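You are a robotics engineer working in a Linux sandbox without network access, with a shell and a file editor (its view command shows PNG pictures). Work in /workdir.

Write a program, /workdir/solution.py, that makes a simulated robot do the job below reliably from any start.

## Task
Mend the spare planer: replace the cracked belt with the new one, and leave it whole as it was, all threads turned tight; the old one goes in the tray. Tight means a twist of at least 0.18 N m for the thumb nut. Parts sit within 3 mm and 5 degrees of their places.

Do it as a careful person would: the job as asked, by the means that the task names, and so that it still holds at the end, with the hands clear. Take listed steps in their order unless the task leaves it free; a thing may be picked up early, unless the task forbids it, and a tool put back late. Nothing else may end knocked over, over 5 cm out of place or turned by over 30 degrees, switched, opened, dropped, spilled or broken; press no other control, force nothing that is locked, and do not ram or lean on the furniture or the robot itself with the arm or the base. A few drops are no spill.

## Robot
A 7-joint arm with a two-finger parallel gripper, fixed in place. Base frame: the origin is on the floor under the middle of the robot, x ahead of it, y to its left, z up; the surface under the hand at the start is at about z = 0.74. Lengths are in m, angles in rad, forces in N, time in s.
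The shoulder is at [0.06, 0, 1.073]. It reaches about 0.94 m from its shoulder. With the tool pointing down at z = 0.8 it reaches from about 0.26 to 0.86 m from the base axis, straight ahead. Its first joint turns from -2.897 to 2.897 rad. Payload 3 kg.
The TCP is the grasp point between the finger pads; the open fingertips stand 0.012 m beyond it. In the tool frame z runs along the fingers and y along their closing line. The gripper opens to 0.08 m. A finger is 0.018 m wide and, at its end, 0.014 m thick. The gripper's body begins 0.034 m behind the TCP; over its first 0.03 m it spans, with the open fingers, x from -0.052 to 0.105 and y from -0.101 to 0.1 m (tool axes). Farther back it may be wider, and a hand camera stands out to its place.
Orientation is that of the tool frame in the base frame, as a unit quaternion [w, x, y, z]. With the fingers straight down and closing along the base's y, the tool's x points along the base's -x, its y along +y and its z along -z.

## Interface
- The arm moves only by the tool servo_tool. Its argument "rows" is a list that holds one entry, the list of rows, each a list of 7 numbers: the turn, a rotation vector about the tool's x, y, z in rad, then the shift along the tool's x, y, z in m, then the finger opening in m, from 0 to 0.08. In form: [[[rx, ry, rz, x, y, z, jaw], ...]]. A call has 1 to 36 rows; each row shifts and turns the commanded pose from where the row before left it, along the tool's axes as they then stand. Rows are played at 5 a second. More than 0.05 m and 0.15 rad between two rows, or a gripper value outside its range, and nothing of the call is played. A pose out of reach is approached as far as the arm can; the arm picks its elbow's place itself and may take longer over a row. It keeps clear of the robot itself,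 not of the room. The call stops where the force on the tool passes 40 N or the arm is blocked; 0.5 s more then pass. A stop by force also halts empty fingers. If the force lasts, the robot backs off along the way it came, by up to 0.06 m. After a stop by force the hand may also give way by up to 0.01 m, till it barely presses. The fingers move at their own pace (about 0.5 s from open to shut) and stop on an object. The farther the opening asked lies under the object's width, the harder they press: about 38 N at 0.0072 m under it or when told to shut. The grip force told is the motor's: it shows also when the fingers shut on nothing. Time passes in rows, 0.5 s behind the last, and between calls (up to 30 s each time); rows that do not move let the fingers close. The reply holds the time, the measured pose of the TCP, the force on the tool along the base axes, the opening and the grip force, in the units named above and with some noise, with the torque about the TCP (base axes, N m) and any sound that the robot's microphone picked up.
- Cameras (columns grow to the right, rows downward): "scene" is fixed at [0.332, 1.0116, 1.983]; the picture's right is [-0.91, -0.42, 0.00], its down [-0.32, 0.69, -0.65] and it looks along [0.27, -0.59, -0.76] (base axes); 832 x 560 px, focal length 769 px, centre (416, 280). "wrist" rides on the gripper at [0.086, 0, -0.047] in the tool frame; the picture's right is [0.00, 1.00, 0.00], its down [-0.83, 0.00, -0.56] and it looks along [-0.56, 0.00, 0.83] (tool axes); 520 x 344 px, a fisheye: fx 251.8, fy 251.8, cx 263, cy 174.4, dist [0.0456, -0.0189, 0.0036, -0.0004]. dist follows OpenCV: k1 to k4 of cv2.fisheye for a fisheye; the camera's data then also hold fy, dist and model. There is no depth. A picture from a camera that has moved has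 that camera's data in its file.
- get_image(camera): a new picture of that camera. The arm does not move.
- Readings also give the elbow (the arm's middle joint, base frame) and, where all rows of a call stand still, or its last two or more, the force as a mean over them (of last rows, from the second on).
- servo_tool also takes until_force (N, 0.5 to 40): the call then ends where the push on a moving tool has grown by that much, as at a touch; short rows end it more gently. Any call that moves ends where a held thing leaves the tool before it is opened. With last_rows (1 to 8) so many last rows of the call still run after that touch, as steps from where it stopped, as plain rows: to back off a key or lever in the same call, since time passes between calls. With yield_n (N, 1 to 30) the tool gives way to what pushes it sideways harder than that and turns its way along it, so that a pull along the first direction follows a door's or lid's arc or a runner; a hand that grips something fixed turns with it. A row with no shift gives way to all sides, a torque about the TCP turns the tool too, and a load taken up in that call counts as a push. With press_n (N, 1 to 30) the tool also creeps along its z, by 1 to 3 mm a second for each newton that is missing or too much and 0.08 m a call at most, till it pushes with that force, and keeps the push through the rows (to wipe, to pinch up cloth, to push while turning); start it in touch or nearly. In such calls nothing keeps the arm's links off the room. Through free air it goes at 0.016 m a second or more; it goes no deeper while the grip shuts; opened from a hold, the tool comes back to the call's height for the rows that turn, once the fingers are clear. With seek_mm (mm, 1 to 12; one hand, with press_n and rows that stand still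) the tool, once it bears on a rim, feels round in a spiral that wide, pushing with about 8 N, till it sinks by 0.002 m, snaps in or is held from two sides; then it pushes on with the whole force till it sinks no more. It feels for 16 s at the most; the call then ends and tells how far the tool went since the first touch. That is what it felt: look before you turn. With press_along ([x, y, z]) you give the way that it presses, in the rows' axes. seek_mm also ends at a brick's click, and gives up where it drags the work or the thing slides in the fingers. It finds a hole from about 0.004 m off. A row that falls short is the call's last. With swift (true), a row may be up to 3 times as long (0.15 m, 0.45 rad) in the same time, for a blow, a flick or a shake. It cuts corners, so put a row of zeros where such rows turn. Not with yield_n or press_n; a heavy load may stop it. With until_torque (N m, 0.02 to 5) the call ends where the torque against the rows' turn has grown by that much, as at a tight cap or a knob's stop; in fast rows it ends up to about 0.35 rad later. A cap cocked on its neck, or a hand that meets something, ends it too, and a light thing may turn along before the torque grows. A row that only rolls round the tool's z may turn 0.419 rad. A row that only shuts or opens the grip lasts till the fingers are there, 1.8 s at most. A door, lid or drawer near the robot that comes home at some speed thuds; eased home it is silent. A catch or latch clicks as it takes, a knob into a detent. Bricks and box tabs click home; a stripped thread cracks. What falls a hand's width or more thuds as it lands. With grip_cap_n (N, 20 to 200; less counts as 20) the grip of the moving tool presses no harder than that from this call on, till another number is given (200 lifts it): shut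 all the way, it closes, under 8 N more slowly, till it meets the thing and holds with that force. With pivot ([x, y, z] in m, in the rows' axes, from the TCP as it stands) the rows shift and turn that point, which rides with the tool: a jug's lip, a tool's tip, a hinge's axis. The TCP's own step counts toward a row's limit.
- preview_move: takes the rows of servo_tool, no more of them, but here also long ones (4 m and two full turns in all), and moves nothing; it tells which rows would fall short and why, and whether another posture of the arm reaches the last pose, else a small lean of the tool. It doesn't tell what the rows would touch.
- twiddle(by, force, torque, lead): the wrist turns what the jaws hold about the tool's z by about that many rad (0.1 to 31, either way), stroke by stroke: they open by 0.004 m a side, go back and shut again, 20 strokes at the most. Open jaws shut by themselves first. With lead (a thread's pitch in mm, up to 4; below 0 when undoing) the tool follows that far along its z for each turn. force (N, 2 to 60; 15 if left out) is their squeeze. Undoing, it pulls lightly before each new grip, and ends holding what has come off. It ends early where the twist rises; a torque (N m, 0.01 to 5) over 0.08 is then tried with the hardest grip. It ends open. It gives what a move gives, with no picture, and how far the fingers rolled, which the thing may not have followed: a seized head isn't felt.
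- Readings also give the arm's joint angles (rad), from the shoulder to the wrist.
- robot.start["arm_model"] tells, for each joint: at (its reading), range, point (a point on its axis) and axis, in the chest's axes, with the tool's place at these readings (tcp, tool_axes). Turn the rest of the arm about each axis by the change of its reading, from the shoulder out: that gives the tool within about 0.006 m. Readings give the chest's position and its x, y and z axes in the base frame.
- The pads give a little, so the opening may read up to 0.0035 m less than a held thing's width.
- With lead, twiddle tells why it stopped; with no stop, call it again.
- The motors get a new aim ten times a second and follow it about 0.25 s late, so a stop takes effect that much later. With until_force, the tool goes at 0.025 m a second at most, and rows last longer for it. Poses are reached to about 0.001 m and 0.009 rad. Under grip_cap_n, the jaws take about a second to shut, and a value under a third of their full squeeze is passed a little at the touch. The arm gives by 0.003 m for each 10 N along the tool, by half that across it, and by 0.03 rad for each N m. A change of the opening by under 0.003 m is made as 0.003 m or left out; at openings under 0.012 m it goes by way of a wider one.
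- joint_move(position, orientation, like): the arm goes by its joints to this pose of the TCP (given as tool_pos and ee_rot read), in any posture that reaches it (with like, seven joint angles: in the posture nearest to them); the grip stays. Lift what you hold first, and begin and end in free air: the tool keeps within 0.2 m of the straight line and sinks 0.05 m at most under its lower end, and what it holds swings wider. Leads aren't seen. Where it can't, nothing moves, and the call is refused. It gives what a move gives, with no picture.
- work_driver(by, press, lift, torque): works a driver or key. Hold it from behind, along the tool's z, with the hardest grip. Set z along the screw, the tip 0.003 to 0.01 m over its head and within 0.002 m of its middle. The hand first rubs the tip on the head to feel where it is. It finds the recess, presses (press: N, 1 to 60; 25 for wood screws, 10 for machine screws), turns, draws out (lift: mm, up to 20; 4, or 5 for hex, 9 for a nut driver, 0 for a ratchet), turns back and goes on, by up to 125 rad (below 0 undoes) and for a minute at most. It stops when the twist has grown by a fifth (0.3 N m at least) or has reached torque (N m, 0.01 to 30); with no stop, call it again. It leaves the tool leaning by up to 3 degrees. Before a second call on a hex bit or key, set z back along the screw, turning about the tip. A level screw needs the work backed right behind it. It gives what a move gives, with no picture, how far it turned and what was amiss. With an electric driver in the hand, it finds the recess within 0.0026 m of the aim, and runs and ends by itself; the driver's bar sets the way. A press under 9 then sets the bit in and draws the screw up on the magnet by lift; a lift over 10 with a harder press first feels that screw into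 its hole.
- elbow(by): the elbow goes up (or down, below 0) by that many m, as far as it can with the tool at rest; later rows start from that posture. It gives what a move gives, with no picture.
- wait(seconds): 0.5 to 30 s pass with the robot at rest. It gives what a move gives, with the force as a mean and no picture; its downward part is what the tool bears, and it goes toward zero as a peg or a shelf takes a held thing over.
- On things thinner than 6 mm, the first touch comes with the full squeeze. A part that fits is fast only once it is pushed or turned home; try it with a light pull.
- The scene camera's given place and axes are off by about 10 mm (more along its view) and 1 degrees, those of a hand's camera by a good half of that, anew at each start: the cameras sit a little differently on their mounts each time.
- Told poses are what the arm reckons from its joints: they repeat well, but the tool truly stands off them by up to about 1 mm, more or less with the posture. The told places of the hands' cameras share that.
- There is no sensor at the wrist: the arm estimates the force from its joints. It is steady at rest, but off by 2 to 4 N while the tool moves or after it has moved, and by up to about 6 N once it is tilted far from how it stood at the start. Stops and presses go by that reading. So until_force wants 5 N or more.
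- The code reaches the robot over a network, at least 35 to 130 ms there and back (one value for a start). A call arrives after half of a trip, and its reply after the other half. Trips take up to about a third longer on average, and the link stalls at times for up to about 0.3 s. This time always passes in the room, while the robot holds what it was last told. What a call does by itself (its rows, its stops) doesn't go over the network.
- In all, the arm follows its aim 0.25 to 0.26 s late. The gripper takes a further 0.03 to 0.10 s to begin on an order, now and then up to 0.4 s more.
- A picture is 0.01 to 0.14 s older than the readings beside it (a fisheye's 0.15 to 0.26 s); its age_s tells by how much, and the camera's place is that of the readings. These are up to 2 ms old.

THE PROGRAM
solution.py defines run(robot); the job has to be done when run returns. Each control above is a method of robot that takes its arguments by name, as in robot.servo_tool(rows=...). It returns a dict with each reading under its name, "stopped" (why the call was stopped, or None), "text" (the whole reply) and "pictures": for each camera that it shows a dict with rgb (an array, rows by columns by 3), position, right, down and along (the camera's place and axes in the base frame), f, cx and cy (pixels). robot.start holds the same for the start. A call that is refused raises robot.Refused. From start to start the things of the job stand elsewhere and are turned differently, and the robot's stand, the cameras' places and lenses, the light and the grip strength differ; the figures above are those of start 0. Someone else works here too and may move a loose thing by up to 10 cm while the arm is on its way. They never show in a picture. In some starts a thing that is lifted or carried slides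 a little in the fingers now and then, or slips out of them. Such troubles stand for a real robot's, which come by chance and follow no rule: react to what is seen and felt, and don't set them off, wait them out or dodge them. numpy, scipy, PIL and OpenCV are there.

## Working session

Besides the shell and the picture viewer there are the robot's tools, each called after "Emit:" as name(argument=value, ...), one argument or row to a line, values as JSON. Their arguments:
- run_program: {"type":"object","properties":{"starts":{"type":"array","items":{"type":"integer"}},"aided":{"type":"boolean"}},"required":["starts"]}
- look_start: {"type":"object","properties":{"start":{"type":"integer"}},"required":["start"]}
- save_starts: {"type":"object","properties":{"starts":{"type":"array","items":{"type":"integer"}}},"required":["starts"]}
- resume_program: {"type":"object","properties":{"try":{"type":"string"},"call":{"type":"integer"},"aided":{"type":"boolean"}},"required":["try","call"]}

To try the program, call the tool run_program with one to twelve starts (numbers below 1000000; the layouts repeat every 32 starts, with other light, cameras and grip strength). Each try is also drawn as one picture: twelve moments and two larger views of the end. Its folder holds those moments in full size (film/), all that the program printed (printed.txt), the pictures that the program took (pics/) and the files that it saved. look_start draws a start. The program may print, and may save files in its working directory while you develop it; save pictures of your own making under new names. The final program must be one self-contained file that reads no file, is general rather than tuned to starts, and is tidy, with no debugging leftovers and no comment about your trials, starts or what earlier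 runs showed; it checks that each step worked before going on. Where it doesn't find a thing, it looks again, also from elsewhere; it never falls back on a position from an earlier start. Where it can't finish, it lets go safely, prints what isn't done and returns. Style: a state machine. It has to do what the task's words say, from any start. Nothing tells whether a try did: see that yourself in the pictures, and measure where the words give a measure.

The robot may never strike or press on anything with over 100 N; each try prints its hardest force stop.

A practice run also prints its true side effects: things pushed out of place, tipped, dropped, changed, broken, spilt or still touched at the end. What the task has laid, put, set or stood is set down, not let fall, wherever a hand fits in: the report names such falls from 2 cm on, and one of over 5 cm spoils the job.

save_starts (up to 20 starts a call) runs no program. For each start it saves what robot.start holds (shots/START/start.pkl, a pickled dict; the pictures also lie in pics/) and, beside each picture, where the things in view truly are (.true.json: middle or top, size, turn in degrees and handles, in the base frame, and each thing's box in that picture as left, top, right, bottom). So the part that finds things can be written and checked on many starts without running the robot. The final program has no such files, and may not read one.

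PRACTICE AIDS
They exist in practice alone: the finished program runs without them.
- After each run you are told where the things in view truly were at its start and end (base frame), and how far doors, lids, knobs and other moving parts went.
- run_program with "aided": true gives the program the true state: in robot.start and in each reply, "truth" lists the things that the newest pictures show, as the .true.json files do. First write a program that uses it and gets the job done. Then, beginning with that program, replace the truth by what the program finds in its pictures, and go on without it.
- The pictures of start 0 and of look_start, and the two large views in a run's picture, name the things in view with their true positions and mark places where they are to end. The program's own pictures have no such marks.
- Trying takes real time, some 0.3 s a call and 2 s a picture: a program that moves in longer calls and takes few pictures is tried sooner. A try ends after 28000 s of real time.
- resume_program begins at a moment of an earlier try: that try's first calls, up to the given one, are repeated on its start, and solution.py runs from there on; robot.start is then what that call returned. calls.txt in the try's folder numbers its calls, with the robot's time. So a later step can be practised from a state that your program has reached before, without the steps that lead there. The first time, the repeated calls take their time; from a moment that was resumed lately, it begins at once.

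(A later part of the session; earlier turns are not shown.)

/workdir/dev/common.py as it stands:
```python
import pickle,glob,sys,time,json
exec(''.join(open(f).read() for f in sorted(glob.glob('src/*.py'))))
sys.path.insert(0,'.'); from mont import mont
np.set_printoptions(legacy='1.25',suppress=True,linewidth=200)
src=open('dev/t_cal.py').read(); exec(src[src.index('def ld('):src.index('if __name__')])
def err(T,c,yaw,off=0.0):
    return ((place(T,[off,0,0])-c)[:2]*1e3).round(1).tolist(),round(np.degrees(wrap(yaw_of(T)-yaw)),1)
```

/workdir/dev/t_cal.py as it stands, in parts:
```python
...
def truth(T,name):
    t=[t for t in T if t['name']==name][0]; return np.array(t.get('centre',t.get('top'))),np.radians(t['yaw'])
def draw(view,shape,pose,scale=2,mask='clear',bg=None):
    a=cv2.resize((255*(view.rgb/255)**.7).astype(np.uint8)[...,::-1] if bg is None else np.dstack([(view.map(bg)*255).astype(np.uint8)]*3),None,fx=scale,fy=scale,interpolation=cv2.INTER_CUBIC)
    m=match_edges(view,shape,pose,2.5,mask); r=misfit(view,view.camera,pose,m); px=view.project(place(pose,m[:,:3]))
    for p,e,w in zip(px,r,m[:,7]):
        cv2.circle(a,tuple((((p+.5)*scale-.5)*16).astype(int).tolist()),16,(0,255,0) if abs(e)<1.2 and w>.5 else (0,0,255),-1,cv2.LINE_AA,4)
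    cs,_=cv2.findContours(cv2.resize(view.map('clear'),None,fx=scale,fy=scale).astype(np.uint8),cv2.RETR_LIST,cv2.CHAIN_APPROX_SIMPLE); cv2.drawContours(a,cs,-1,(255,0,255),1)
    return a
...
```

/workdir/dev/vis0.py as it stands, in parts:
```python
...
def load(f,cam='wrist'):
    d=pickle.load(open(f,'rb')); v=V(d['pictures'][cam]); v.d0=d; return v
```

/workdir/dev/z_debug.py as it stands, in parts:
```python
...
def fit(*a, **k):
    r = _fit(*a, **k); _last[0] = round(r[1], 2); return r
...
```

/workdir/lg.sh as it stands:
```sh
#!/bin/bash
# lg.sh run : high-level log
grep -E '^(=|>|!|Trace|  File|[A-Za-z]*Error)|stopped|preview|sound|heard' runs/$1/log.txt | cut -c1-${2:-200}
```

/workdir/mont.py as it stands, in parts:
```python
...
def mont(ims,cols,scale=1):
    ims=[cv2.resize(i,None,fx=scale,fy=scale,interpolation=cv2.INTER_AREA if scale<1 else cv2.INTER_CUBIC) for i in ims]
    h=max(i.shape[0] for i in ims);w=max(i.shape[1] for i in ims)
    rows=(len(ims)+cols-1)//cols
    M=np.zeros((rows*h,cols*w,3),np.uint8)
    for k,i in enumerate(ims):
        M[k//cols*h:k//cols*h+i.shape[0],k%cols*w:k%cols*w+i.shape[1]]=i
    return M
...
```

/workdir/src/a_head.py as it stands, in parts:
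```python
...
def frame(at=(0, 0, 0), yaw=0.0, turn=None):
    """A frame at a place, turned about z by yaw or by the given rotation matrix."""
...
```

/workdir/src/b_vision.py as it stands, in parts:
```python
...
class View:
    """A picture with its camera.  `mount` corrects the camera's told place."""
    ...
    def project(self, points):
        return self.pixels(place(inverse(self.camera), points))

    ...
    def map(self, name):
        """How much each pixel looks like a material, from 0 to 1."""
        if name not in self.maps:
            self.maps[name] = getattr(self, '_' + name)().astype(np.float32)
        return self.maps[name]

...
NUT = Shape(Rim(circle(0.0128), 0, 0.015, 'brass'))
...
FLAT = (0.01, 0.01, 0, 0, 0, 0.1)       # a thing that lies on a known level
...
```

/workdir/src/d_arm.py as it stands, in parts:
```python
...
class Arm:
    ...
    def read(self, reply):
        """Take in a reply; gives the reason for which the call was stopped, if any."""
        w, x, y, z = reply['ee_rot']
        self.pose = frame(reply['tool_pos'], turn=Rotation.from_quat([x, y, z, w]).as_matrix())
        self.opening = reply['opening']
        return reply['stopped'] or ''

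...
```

View /workdir/runs/014_start28/film.png

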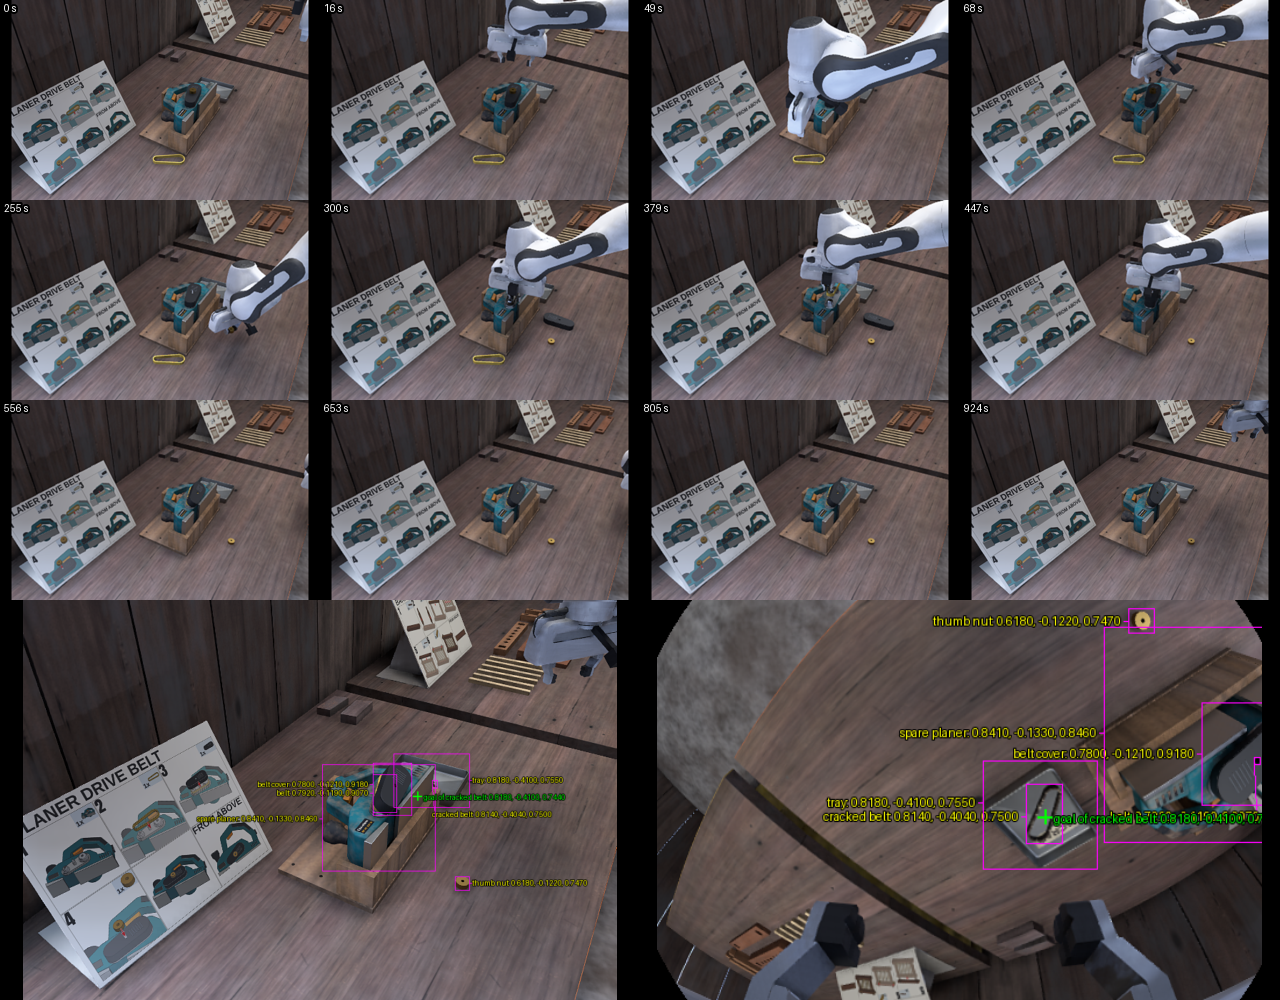

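```bash
cd /workdir; ./lg.sh 014_start28 170| sed -n 1,82p; grep -n -A22 '=== fit_cover' runs/014_start28/log.txt | head -40 | cut -c1-260
```

```text
=== survey (call 0, cpu 0)
> find_planer [793.0 -121.1 896.0 yaw 104.2 tilt 0.0]
> calibrate_camera ('[794.1 -117.4 896.0 yaw 104.2 tilt 0.0]', array([ 0.7, -3. ,  1.5, -0.5,  0.6,  0.2]))
> find_card [1024.8 199.9 740.0 yaw -6.1 tilt 0.0]
> locate ('new belt', '[786.1 80.9 740.0 yaw 31.8 tilt 0.0]')
> find_tray [825.1 -409.8 740.0 yaw 2.1 tilt 0.0]
=== unscrew_nut (call 42, cpu 2)
> choose ('[794.1 -117.4 936.0 yaw -15.8 lean [ 0. -0.]]', 0.659, 0.0)
> review_drive ('[794.1 -117.4 896.0 yaw 104.3 tilt 0.0]', 0.73)
> review ('thumb nut', '[794.1 -117.4 921.0 yaw 104.3 tilt 0.0]', 0.73)
  #51 twidd  {'by': -31, 'force': 20, 'torque': 0.8, 'lead': -1} t=241.3 p=[0.7937, -0.1182, 0.9463] F=[-1.7, -1.3, -1.8] w=0.0238 fingers rolled: -6.283 strokes: 3 stopp
=== park_nut (call 53, cpu 3)
> choose ('[629.1 -128.5 755.0 yaw -29.7 lean [ 0. -0.]]', 0.508, '')
> inspect ('thumb nut', 'tool on part', '[6.3 10.9 19.6 yaw 240.0 lean [-0.  0.]]', 'part', '[640.3 -134.5 785.4 yaw 90.7 tilt 0.1]', 0.82)
> choose ('[618.2 -122.2 759.6 yaw -29.7 lean [ 0. -0.]]', 0.495, '')
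> review ('thumb nut', '[621.6 -123.6 740.0 yaw 90.2 tilt 0.0]', 0.47)
=== lift_cover (call 66, cpu 3)
> choose ('[794.8 -120.4 912.5 yaw -75.7 lean [ 0. -0.]]', 0.658, 0.0)
> review_drive ('[794.3 -117.0 896.0 yaw 104.1 tilt 0.0]', 0.8)
> review ('belt cover', '[794.3 -117.0 896.0 yaw 104.1 tilt 0.0]', 0.8)
=== park_cover (call 75, cpu 3)
> choose ('[632.6 -247.4 756.5 yaw 0.1 lean [ 0. -0.]]', 0.547, '')
> inspect ('belt cover', 'tool on part', '[-1.9 0.0 16.4 yaw 180.3 lean [0.  0.1]]', 'part', '[630.8 -247.9 790.0 yaw -179.9 tilt 0.3]', 0.86)
> choose ('[631.5 -247.4 756.4 yaw 0.4 lean [-0.  -0.1]]', 0.546, '')
> review ('belt cover', '[629.8 -247.3 740.0 yaw 179.9 tilt 0.0]', 0.84)
=== pull_old_belt (call 87, cpu 3)
> choose ('[775.6 -103.1 915.5 yaw 99.9 lean [ 0. -0.]]', 0.637, 0.0)
> review_drive ('[794.8 -117.3 896.0 yaw 104.2 tilt 0.0]', 0.69)
> review ('cracked belt', '[794.8 -117.3 901.0 yaw 104.2 tilt 0.0]', 0.69)
=== scrap_old_belt (call 96, cpu 3)
> find_tray [818.4 -410.3 740.0 yaw 0.9 tilt 0.0]
> choose ('[785.2 -408.5 766.3 yaw 131.6 lean [ -7.4 -13.1]]', 0.706, '')
> inspect ('cracked belt', 'tool on part', '[19.2 14.6 17.5 yaw 354.4 lean [-0.2 -1.7]]', 'part', '[813.3 -413.2 805.9 yaw 136.5 tilt 16.7]', 0.41)
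> choose ('[784.3 -397.6 768.9 yaw 130.3 lean [ -5.9 -12. ]]', 0.704, '')
> review ('cracked belt', '[813.0 -402.4 744.0 yaw 134.2 tilt 0.0]', 0.81)
=== take_new_belt (call 111, cpu 4)
> choose ('[830.4 96.7 758.1 yaw -73.2 lean [-16.3  -4.9]]', 0.691, 1.5231725111117667)
> review ('new belt', '[785.4 80.9 740.0 yaw 31.9 tilt 0.0]', 0.97)
> locate ('new belt', '[667.7 155.7 740.0 yaw -15.7 tilt 0.0]')
> choose ('[681.1 136.6 754.5 yaw -11.5 lean [ 0. -0.]]', 0.559, 0.0)
> review ('new belt', '[667.3 155.2 740.0 yaw -16.1 tilt 0.0]', 0.94)
=== fit_new_belt (call 133, cpu 5)
> inspect ('new belt', 'tool on part', '[19.4 -14.7 15.5 yaw 3.6 lean [ 0.1 -1. ]]', 'part', '[794.5 -118.9 940.2 yaw 104.4 tilt 0.8]', 0.92)
  #138 servo 11 {'until_force': 6} t=382.7 p=[0.8039, -0.0949, 0.9263] F=[-1.2, -2.8, -0.2] w=0.002 stopped in row 9: the force on the tool changed by as much as was aske
  #139 servo 5 {'press_n': 6, 'seek_mm': 3} t=400.0 p=[0.8025, -0.0942, 0.9159] F=[-0.7, 1.4, -1.5] w=0.002 the tool went since the first touch: [-0.0013, 0.0008, -0.001]
> put_on ('new belt', -0.6)
> review_drive ('[794.0 -115.6 896.0 yaw 104.1 tilt 0.0]', 0.8)
> is_seated ('new belt', True, '[793.8 -116.3 901.6 yaw 103.8 tilt 0.3]', '[794.0 -115.6 901.0 yaw 104.1 tilt 0.0]')
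=== take_cover (call 150, cpu 6)
> choose ('[632.8 -247.3 756.5 yaw -0.1 lean [ 0. -0.]]', 0.547, 0.0)
> review ('belt cover', '[630.1 -247.3 740.0 yaw 180.0 tilt 0.0]', 0.82)
=== fit_cover (call 159, cpu 6)
> inspect ('belt cover', 'tool on part', '[-3.1 -0.0 16.9 yaw -179.4 lean [ 0.  -1.1]]', 'part', '[793.5 -115.8 943.7 yaw 104.0 tilt 1.2]', 0.84)
  #164 servo 15 {'until_force': 6} t=446.6 p=[0.7945, -0.118, 0.9168] F=[-1.2, -1.6, -1.2] w=0.0481 stopped in row 15: the force on the tool changed by as much as was ask
  #165 servo 5 {'press_n': 6, 'seek_mm': 3} t=454.1 p=[0.7939, -0.1187, 0.9131] F=[-1.4, -0.8, -1.4] w=0.0481 the tool went since the first touch: [-0.0005, -0.0004, -0.0
> put_on ('belt cover', 0.2)
> is_seated ('belt cover', False, '[782.9 -117.4 906.2 yaw 103.5 tilt 19.2]', '[794.0 -115.6 896.0 yaw 104.1 tilt 0.0]')
=== take_cover (call 176, cpu 6)
> locate ('belt cover', '[355.7 -487.9 740.0 yaw -85.9 tilt 0.0]')
> choose ('[355.5 -484.9 756.5 yaw -85.9 lean [ 0. -0.]]', 0.492, 0.0)
> locate ('belt cover', '[355.8 -489.3 740.0 yaw 85.9 tilt 0.0]')
> review ('belt cover', '[355.8 -489.3 740.0 yaw 85.9 tilt 0.0]', 0.1)
> choose ('[355.6 -492.3 756.5 yaw -94.1 lean [ 0. -0.]]', 0.498, 0.0)
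> locate ('belt cover', '[355.8 -482.8 740.0 yaw 85.8 tilt 0.0]')
> review ('belt cover', '[355.8 -482.8 740.0 yaw 85.8 tilt 0.0]', 0.09)
> choose ('[355.5 -485.8 756.5 yaw -94.2 lean [ 0. -0.]]', 0.493, 0.0)
> locate ('belt cover', '[355.5 -490.5 740.0 yaw 85.8 tilt 0.0]')
> review ('belt cover', '[355.5 -490.5 740.0 yaw 85.8 tilt 0.0]', 0.11)
> choose ('[355.3 -493.5 756.5 yaw -94.2 lean [ 0. -0.]]', 0.499, 0.0)
> locate ('belt cover', '[355.9 -486.5 740.0 yaw -85.7 tilt 0.0]')
> review ('belt cover', '[355.9 -486.5 740.0 yaw -85.7 tilt 0.0]', 0.15)
> choose ('[355.7 -483.5 756.5 yaw -85.7 lean [ 0. -0.]]', 0.491, 0.0)
> locate ('belt cover', '[355.7 -491.2 740.0 yaw 85.7 tilt 0.0]')
> review ('belt cover', '[355.7 -491.2 740.0 yaw 85.7 tilt 0.0]', 0.13)
=== take_cover (call 248, cpu 11)
> choose ('[355.5 -494.2 756.5 yaw -94.3 lean [ 0. -0.]]', 0.5, 0.0)
> locate ('belt cover', '[355.9 -485.9 740.0 yaw 85.8 tilt 0.0]')
> review ('belt cover', '[355.9 -485.9 740.0 yaw 85.8 tilt 0.0]', 0.09)
> choose ('[355.7 -488.9 756.5 yaw -94.2 lean [ 0. -0.]]', 0.496, 0.0)
> locate ('belt cover', '[355.7 -484.6 740.0 yaw 85.8 tilt 0.0]')
> review ('belt cover', '[355.7 -484.6 740.0 yaw 85.8 tilt 0.0]', 0.13)
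> choose ('[355.4 -487.6 756.5 yaw -94.2 lean [ 0. -0.]]', 0.494, 0.0)
164:=== fit_cover (call 159, cpu 6)
165-  #160 servo 18  t=440.2 p=[0.7943, -0.1185, 0.9609] F=[-2.2, 0.3, -1.9] w=0.0482
166-  #162 pic [('belt', [0.793, -0.119, 0.907], -76.0, 0), ('belt cover', [0.794, -0.118, 0.956], -75.0, 1), ('thumb nut', [0.618, -0.122, 0.747], 83.0, 0)]
167-> inspect ('belt cover', 'tool on part', '[-3.1 -0.0 16.9 yaw -179.4 lean [ 0.  -1.1]]', 'part', '[793.5 -115.8 943.7 yaw 104.0 tilt 1.2]', 0.84)
168-  #163 servo 4  t=442.9 p=[0.7951, -0.1181, 0.9413] F=[-1.3, -1.7, -1.9] w=0.0482
169-  #164 servo 15 {'until_force': 6} t=446.6 p=[0.7945, -0.118, 0.9168] F=[-1.2, -1.6, -1.2] w=0.0481 stopped in row 15: the force on the tool changed by as much as was asked; the commanded pose now lies on the row's line, as far along as the tool got
170-  #165 servo 5 {'press_n': 6, 'seek_mm': 3} t=454.1 p=[0.7939, -0.1187, 0.9131] F=[-1.4, -0.8, -1.4] w=0.0481 the tool went since the first touch: [-0.0005, -0.0004, -0.0041] stopped in row 5: it sank and bears again, or is held from two sides; the command
171-> put_on ('belt cover', 0.2)
172-  #166 servo 1  t=455.1 p=[0.7978, -0.1168, 0.9145] F=[9.5, 0.3, -2.3] w=0.0682
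173-  #167 servo 6  t=456.9 p=[0.7936, -0.1187, 0.9728] F=[-0.6, 0.8, -1.3] w=0.0701
174-  #168 servo 2  t=457.9 p=[0.799, -0.1349, 0.9807] F=[-1.2, -0.6, -2.1] w=0.0701
175-  #170 pic [('belt', [0.792, -0.119, 0.907], -76.0, 0), ('belt cover', [0.78, -0.121, 0.918], -78.0, 32), ('thumb nut', [0.618, -0.122, 0.747], 83.0, 0), ('cracked belt', [0.814, -0.404, 0.75], -46.0, 0)]
176-  #171 servo 16  t=462.9 p=[0.7944, -0.115, 0.981] F=[-0.8, -1.0, -1.7] w=0.0701
177-  #173 pic [('belt', [0.792, -0.119, 0.907], -76.0, 0), ('belt cover', [0.78, -0.121, 0.918], -78.0, 32), ('thumb nut', [0.618, -0.122, 0.747], 83.0, 0), ('cracked belt', [0.814, -0.404, 0.75], -46.0, 0)]
178-  #174 servo 16  t=467.9 p=[0.7888, -0.0963, 0.9812] F=[-2.9, -2.0, -2.4] w=0.0701
179-  #176 pic [('belt', [0.792, -0.119, 0.907], -76.0, 0), ('belt cover', [0.78, -0.121, 0.918], -78.0, 32), ('thumb nut', [0.618, -0.122, 0.747], 83.0, 0)]
180-> is_seated ('belt cover', False, '[782.9 -117.4 906.2 yaw 103.5 tilt 19.2]', '[794.0 -115.6 896.0 yaw 104.1 tilt 0.0]')
181-=== take_cover (call 176, cpu 6)
182-  #177 servo 21  t=474.0 p=[0.7399, -0.1107, 0.9594] F=[-1.2, -1.6, -0.5] w=0.0701
183-  #179 pic [('belt', [0.792, -0.119, 0.907], -76.0, 0), ('belt cover', [0.78, -0.121, 0.918], -78.0, 32), ('thumb nut', [0.618, -0.122, 0.747], 83.0, 0), ('cracked belt', [0.814, -0.404, 0.75], -46.0, 0)]
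184-  #180 servo 4  t=476.8 p=[0.7901, -0.109, 0.9676] F=[-0.2, -2.5, -0.5] w=0.0701
185-  #182 pic [('belt', [0.792, -0.119, 0.907], -76.0, 0), ('belt cover', [0.78, -0.121, 0.918], -78.0, 32), ('thumb nut', [0.618, -0.122, 0.747], 83.0, 0), ('cracked belt', [0.814, -0.404, 0.75], -46.0, 0)]
186-  #183 servo 13  t=481.5 p=[0.581, -0.1077, 0.9596] F=[-0.2, -1.2, -2.0] w=0.0701
```

```bash
cd /workdir; cat >> dev/common.py <<'EOF'
def lv(run,n):
    d,mount,tool,opening,T=pickle.load(open(f'runs/{run}/view_{n:04d}.pkl','rb')); d=dict(d); d['rgb']=cv2.imdecode(d['rgb'],1)
    v=View(d,mount,tool,opening); v.truth=T; return v
def views_of(run): return [int(f[-8:-4]) for f in sorted(glob.glob(f'runs/{run}/view_*.pkl'))]
HALF={'belt':.006,'cracked belt':.006,'belt cover':.0125,'thumb nut':.0075}
def tp(v,name):
    t=v.truth[name]; return frame(np.array(t['centre'])-HALF[name]*Z,np.radians(t['yaw'])+np.pi)@frame([0 if name=='thumb nut' else .003,0,0])
def plain(v,scale=1,tag=''):
    a=cv2.resize((255*(np.clip(v.rgb,0,255)/255)**.7).astype(np.uint8)[...,::-1],None,fx=scale,fy=scale,interpolation=cv2.INTER_CUBIC); cv2.putText(a,str(tag),(4,16),0,.55,(0,255,255),1); return a
def crop(a,v,point,half,scale):
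    c=((v.project(point)+.5)*scale).astype(int); b=cv2.copyMakeBorder(a,half,half,half,half,0); c=np.clip(c,0,[a.shape[1],a.shape[0]]); return b[c[1]:c[1]+2*half,c[0]:c[0]+2*half]
EOF
cat > sv.py <<'EOF'
# sv.py run cols scale n... : montage of logged views
exec(open('dev/common.py').read())
run=sys.argv[1]; al=views_of(run); ns=[]
for a in sys.argv[4:]:
    if '-' in a: lo,hi=map(int,a.split('-')); ns+=[n for n in al if lo<=n<=hi]
    else: ns.append(int(a))
cv2.imwrite('v/a.png',mont([plain(lv(run,n),float(sys.argv[3]),n) for n in ns],int(sys.argv[2])))
EOF
grep pic runs/014_start0/log.txt | sed -n 18,40p | cut -c1-200; cat > /tmp/t.py <<'EOF'
exec(open('dev/common.py').read())
ims=[]
for n in views_of('014_start0'):
    if 190<n<235:
        v=lv('014_start0',n); T=tp(v,'thumb nut'); p,s=fit([v],NUT,T,FLAT,(5,3,2),'lens'); print(n,s,(p-T)[:3,3]*1e3)
        ims.append(crop(draw(v,NUT,T,5,'lens'),v,T[:3,3]+.007*Z,250,5))
cv2.imwrite('v/a.png',mont(ims,3))
EOF
python3 /tmp/t.py
```

```text
  #69 pic [('belt', [0.705, 0.337, 0.746], 142.0, 0), ('belt cover', [0.694, 0.03, 0.908], -76.0, 0), ('thumb nut', [0.518, 0.029, 0.747], 82.0, 0)]
  #73 pic [('belt', [0.705, 0.337, 0.746], 142.0, 0), ('belt cover', [0.694, 0.03, 0.908], -76.0, 0), ('thumb nut', [0.518, 0.029, 0.747], 82.0, 0)]
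  #82 pic [('belt', [0.705, 0.337, 0.746], 142.0, 0), ('belt cover', [0.533, -0.097, 0.803], 0.0, 1), ('thumb nut', [0.518, 0.029, 0.747], 82.0, 0)]
  #90 pic [('belt', [0.705, 0.337, 0.746], 142.0, 0), ('belt cover', [0.532, -0.098, 0.752], 1.0, 0), ('thumb nut', [0.518, 0.029, 0.747], 82.0, 0)]
  #94 pic [('belt', [0.705, 0.337, 0.746], 142.0, 0), ('belt cover', [0.532, -0.098, 0.752], 1.0, 0), ('thumb nut', [0.518, 0.029, 0.747], 82.0, 0), ('cracked belt', [0.694, 0.03, 0.907], -76.0, 0)]
  #102 pic [('belt', [0.705, 0.337, 0.746], 142.0, 0), ('belt cover', [0.532, -0.098, 0.752], 1.0, 0), ('thumb nut', [0.518, 0.029, 0.747], 82.0, 0), ('cracked belt', [0.653, -0.249, 0.981], 163.0, 0)
  #106 pic [('belt', [0.705, 0.337, 0.746], 142.0, 0), ('belt cover', [0.532, -0.098, 0.752], 1.0, 0), ('thumb nut', [0.518, 0.029, 0.747], 82.0, 0), ('cracked belt', [0.709, -0.268, 0.801], 152.0, 0)
  #114 pic [('belt', [0.705, 0.337, 0.746], 142.0, 0), ('belt cover', [0.532, -0.098, 0.752], 1.0, 0), ('thumb nut', [0.518, 0.029, 0.747], 82.0, 0), ('cracked belt', [0.71, -0.269, 0.75], 153.0, 0)]
  #118 pic [('belt', [0.705, 0.337, 0.746], 142.0, 0), ('belt cover', [0.532, -0.098, 0.752], 1.0, 0), ('thumb nut', [0.518, 0.029, 0.747], 82.0, 0)]
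  #126 pic [('belt', [0.696, 0.03, 0.946], -76.0, 0), ('belt cover', [0.532, -0.098, 0.752], 1.0, 0), ('thumb nut', [0.518, 0.029, 0.747], 82.0, 0)]
  #134 pic [('belt', [0.694, 0.03, 0.907], -76.0, 0), ('belt cover', [0.532, -0.098, 0.752], 1.0, 0), ('thumb nut', [0.518, 0.029, 0.747], 82.0, 0), ('cracked belt', [0.71, -0.269, 0.75], 153.0, 0)]
  #137 pic [('belt', [0.694, 0.03, 0.907], -76.0, 0), ('belt cover', [0.532, -0.098, 0.752], 1.0, 0), ('thumb nut', [0.518, 0.029, 0.747], 82.0, 0), ('cracked belt', [0.71, -0.269, 0.75], 153.0, 0)]
  #140 pic [('belt', [0.694, 0.03, 0.907], -76.0, 0), ('belt cover', [0.532, -0.098, 0.752], 1.0, 0), ('thumb nut', [0.518, 0.029, 0.747], 82.0, 0)]
  #144 pic [('belt', [0.694, 0.03, 0.907], -76.0, 0), ('belt cover', [0.532, -0.098, 0.752], 1.0, 0), ('thumb nut', [0.518, 0.029, 0.747], 82.0, 0), ('cracked belt', [0.71, -0.269, 0.75], 153.0, 0)]
  #152 pic [('belt', [0.694, 0.03, 0.907], -76.0, 0), ('belt cover', [0.694, 0.031, 0.956], -76.0, 0), ('thumb nut', [0.518, 0.029, 0.747], 82.0, 0)]
  #160 pic [('belt', [0.697, 0.031, 0.907], -77.0, 0), ('belt cover', [0.698, 0.03, 0.913], -75.0, 0), ('thumb nut', [0.518, 0.029, 0.747], 82.0, 0), ('cracked belt', [0.71, -0.269, 0.75], 153.0, 0)]
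  #163 pic [('belt', [0.697, 0.031, 0.907], -77.0, 0), ('belt cover', [0.698, 0.03, 0.913], -75.0, 0), ('thumb nut', [0.518, 0.029, 0.747], 82.0, 0), ('cracked belt', [0.71, -0.269, 0.75], 153.0, 0)]
  #166 pic [('belt', [0.697, 0.031, 0.907], -77.0, 0), ('belt cover', [0.698, 0.03, 0.913], -75.0, 0), ('thumb nut', [0.518, 0.029, 0.747], 82.0, 0)]
  #170 pic [('belt', [0.697, 0.031, 0.907], -77.0, 0), ('belt cover', [0.698, 0.03, 0.913], -75.0, 0), ('thumb nut', [0.518, 0.029, 0.747], 82.0, 0)]
  #178 pic [('belt', [0.697, 0.031, 0.907], -77.0, 0), ('belt cover', [0.695, 0.03, 0.957], -76.0, 1), ('thumb nut', [0.518, 0.029, 0.747], 82.0, 0)]
  #186 pic [('belt', [0.695, 0.03, 0.907], -76.0, 0), ('belt cover', [0.695, 0.03, 0.908], -77.0, 0), ('thumb nut', [0.518, 0.029, 0.747], 82.0, 0), ('cracked belt', [0.71, -0.269, 0.75], 153.0, 0)]
  #189 pic [('belt', [0.695, 0.03, 0.907], -76.0, 0), ('belt cover', [0.695, 0.03, 0.908], -77.0, 0), ('thumb nut', [0.518, 0.029, 0.747], 82.0, 0), ('cracked belt', [0.71, -0.269, 0.75], 153.0, 0)]
  #192 pic [('belt', [0.695, 0.03, 0.907], -76.0, 0), ('belt cover', [0.695, 0.03, 0.908], -77.0, 0), ('thumb nut', [0.518, 0.029, 0.747], 82.0, 0)]
192 0.8875577554106713 [-0.63733864  0.52487041  0.        ]
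196 0.5910742193460464 [1.05587407 0.76175969 0.        ]
204 0.4462530016899109 [0.43583604 0.82164644 0.        ]
209 0.475 [2.28330882 0.08041994 0.        ]
217 0.55 [0.43980903 0.13617653 0.        ]
220 0.75 [0.26938153 0.54334893 0.        ]
224 0.55 [ 0.54029347 -0.0225637   0.        ]
232 0.45866595283150674 [-0.57826876  0.18104259  0.        ]
```

View /workdir/v/a.png

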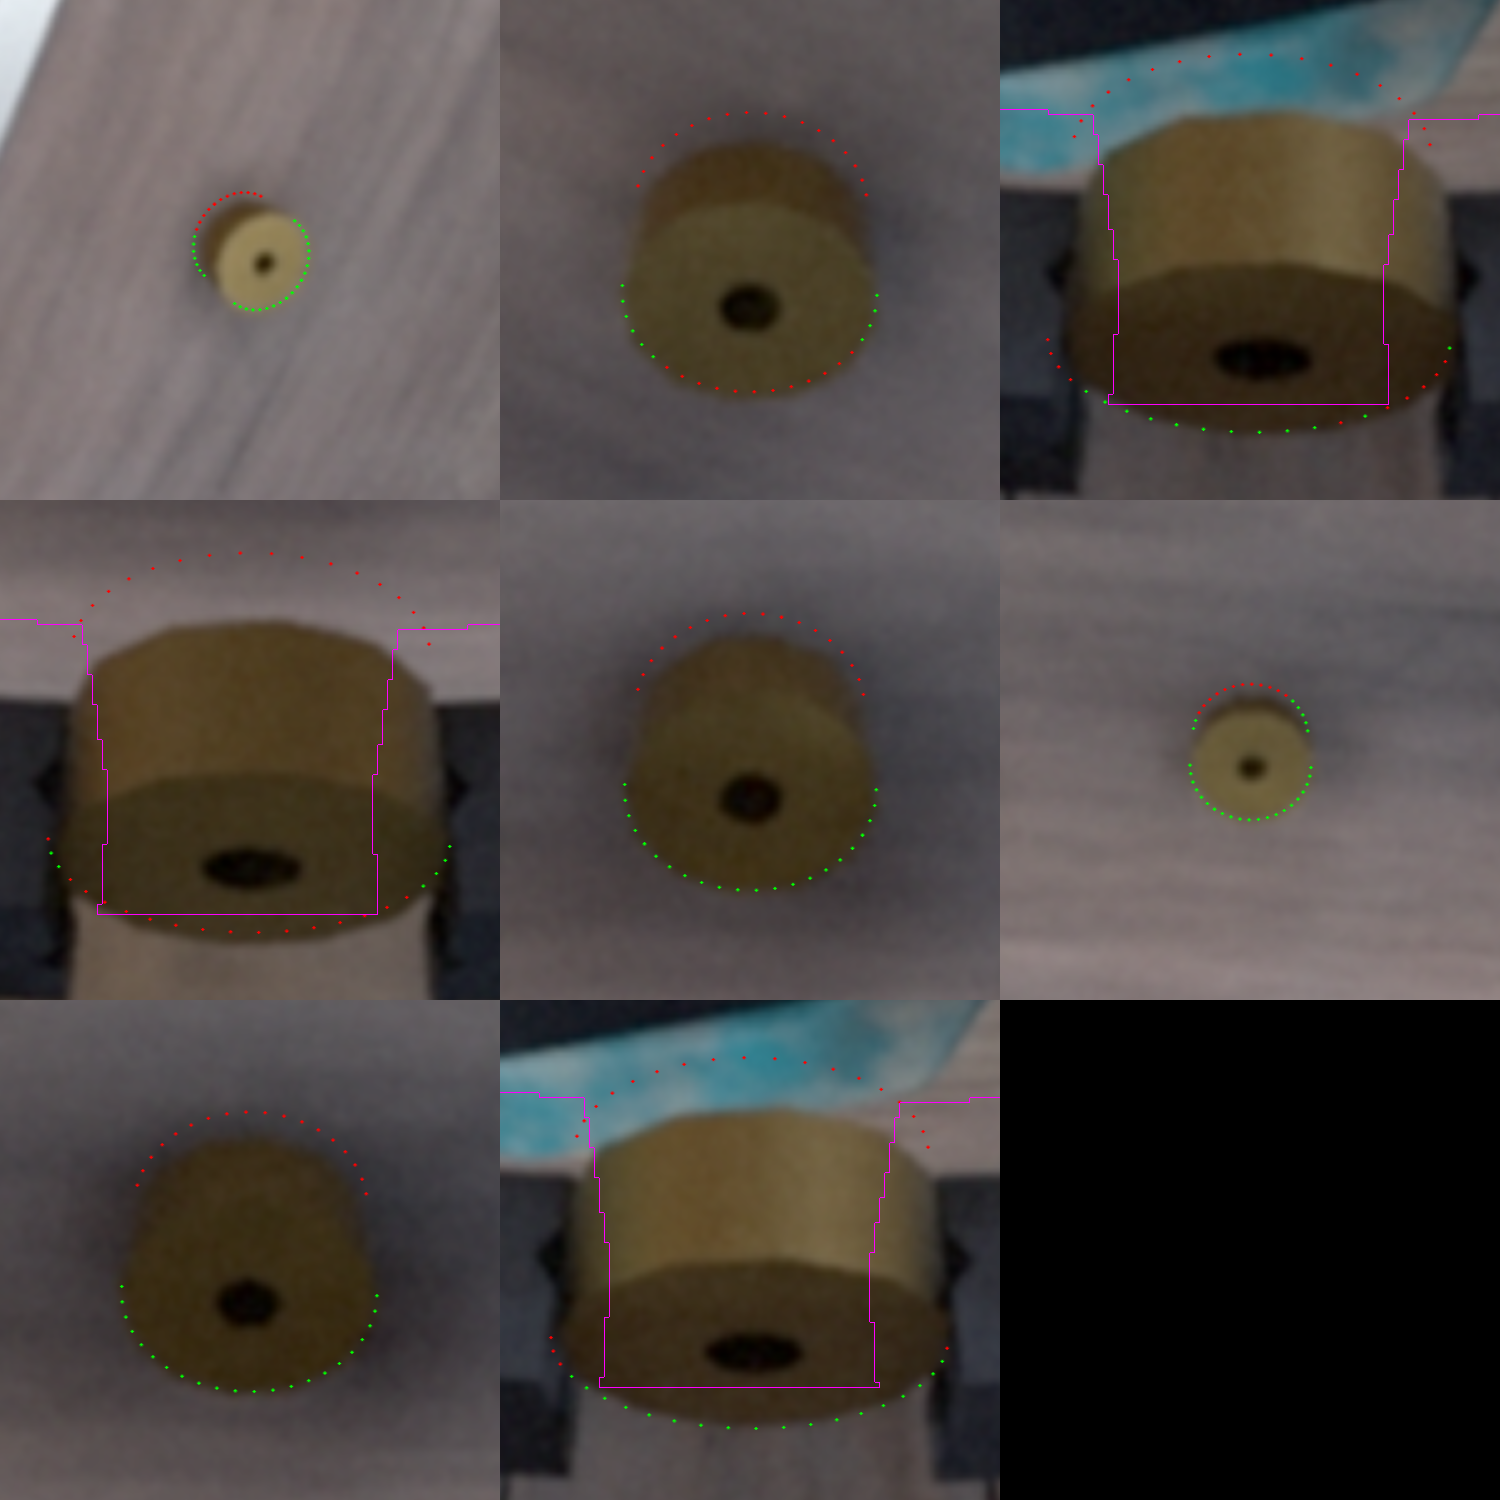

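```bash
cd /workdir && ls && wc -l src/*.py dev/*.py && cat build.sh
```

```text
build.sh
dev
lg.sh
mm.py
mont.py
pics
runs
shots
solution.py
src
start0
sv.py
tab.py
v
   131 src/a_head.py
   327 src/b_vision.py
   107 src/c_find.py
   216 src/d_arm.py
   101 src/e_parts.py
   584 src/f_job.py
    39 dev/cal0.py
    18 dev/common.py
    13 dev/e1.py
    29 dev/e2.py
    28 dev/e3.py
    34 dev/e4.py
    32 dev/e5.py
    24 dev/e6.py
    28 dev/e7.py
    13 dev/e8.py
    18 dev/e9.py
    51 dev/lib0.py
    32 dev/t_cal.py
    13 dev/t_card.py
    21 dev/t_find.py
    11 dev/t_hand.py
     9 dev/t_lay.py
    23 dev/t_plan.py
    19 dev/t_plan2.py
    34 dev/t_shape.py
    42 dev/t_shape2.py
    25 dev/vis0.py
    76 dev/z_debug.py
  2098 total
#!/bin/bash
# build.sh [dev]
cd /workdir; if [ "$1" = dev ]; then cat src/*.py dev/z_debug.py > solution.py; else cat src/*.py > solution.py; fi; python3 -c "import ast;ast.parse(open('solution.py').read())" && wc -l solution.py
```

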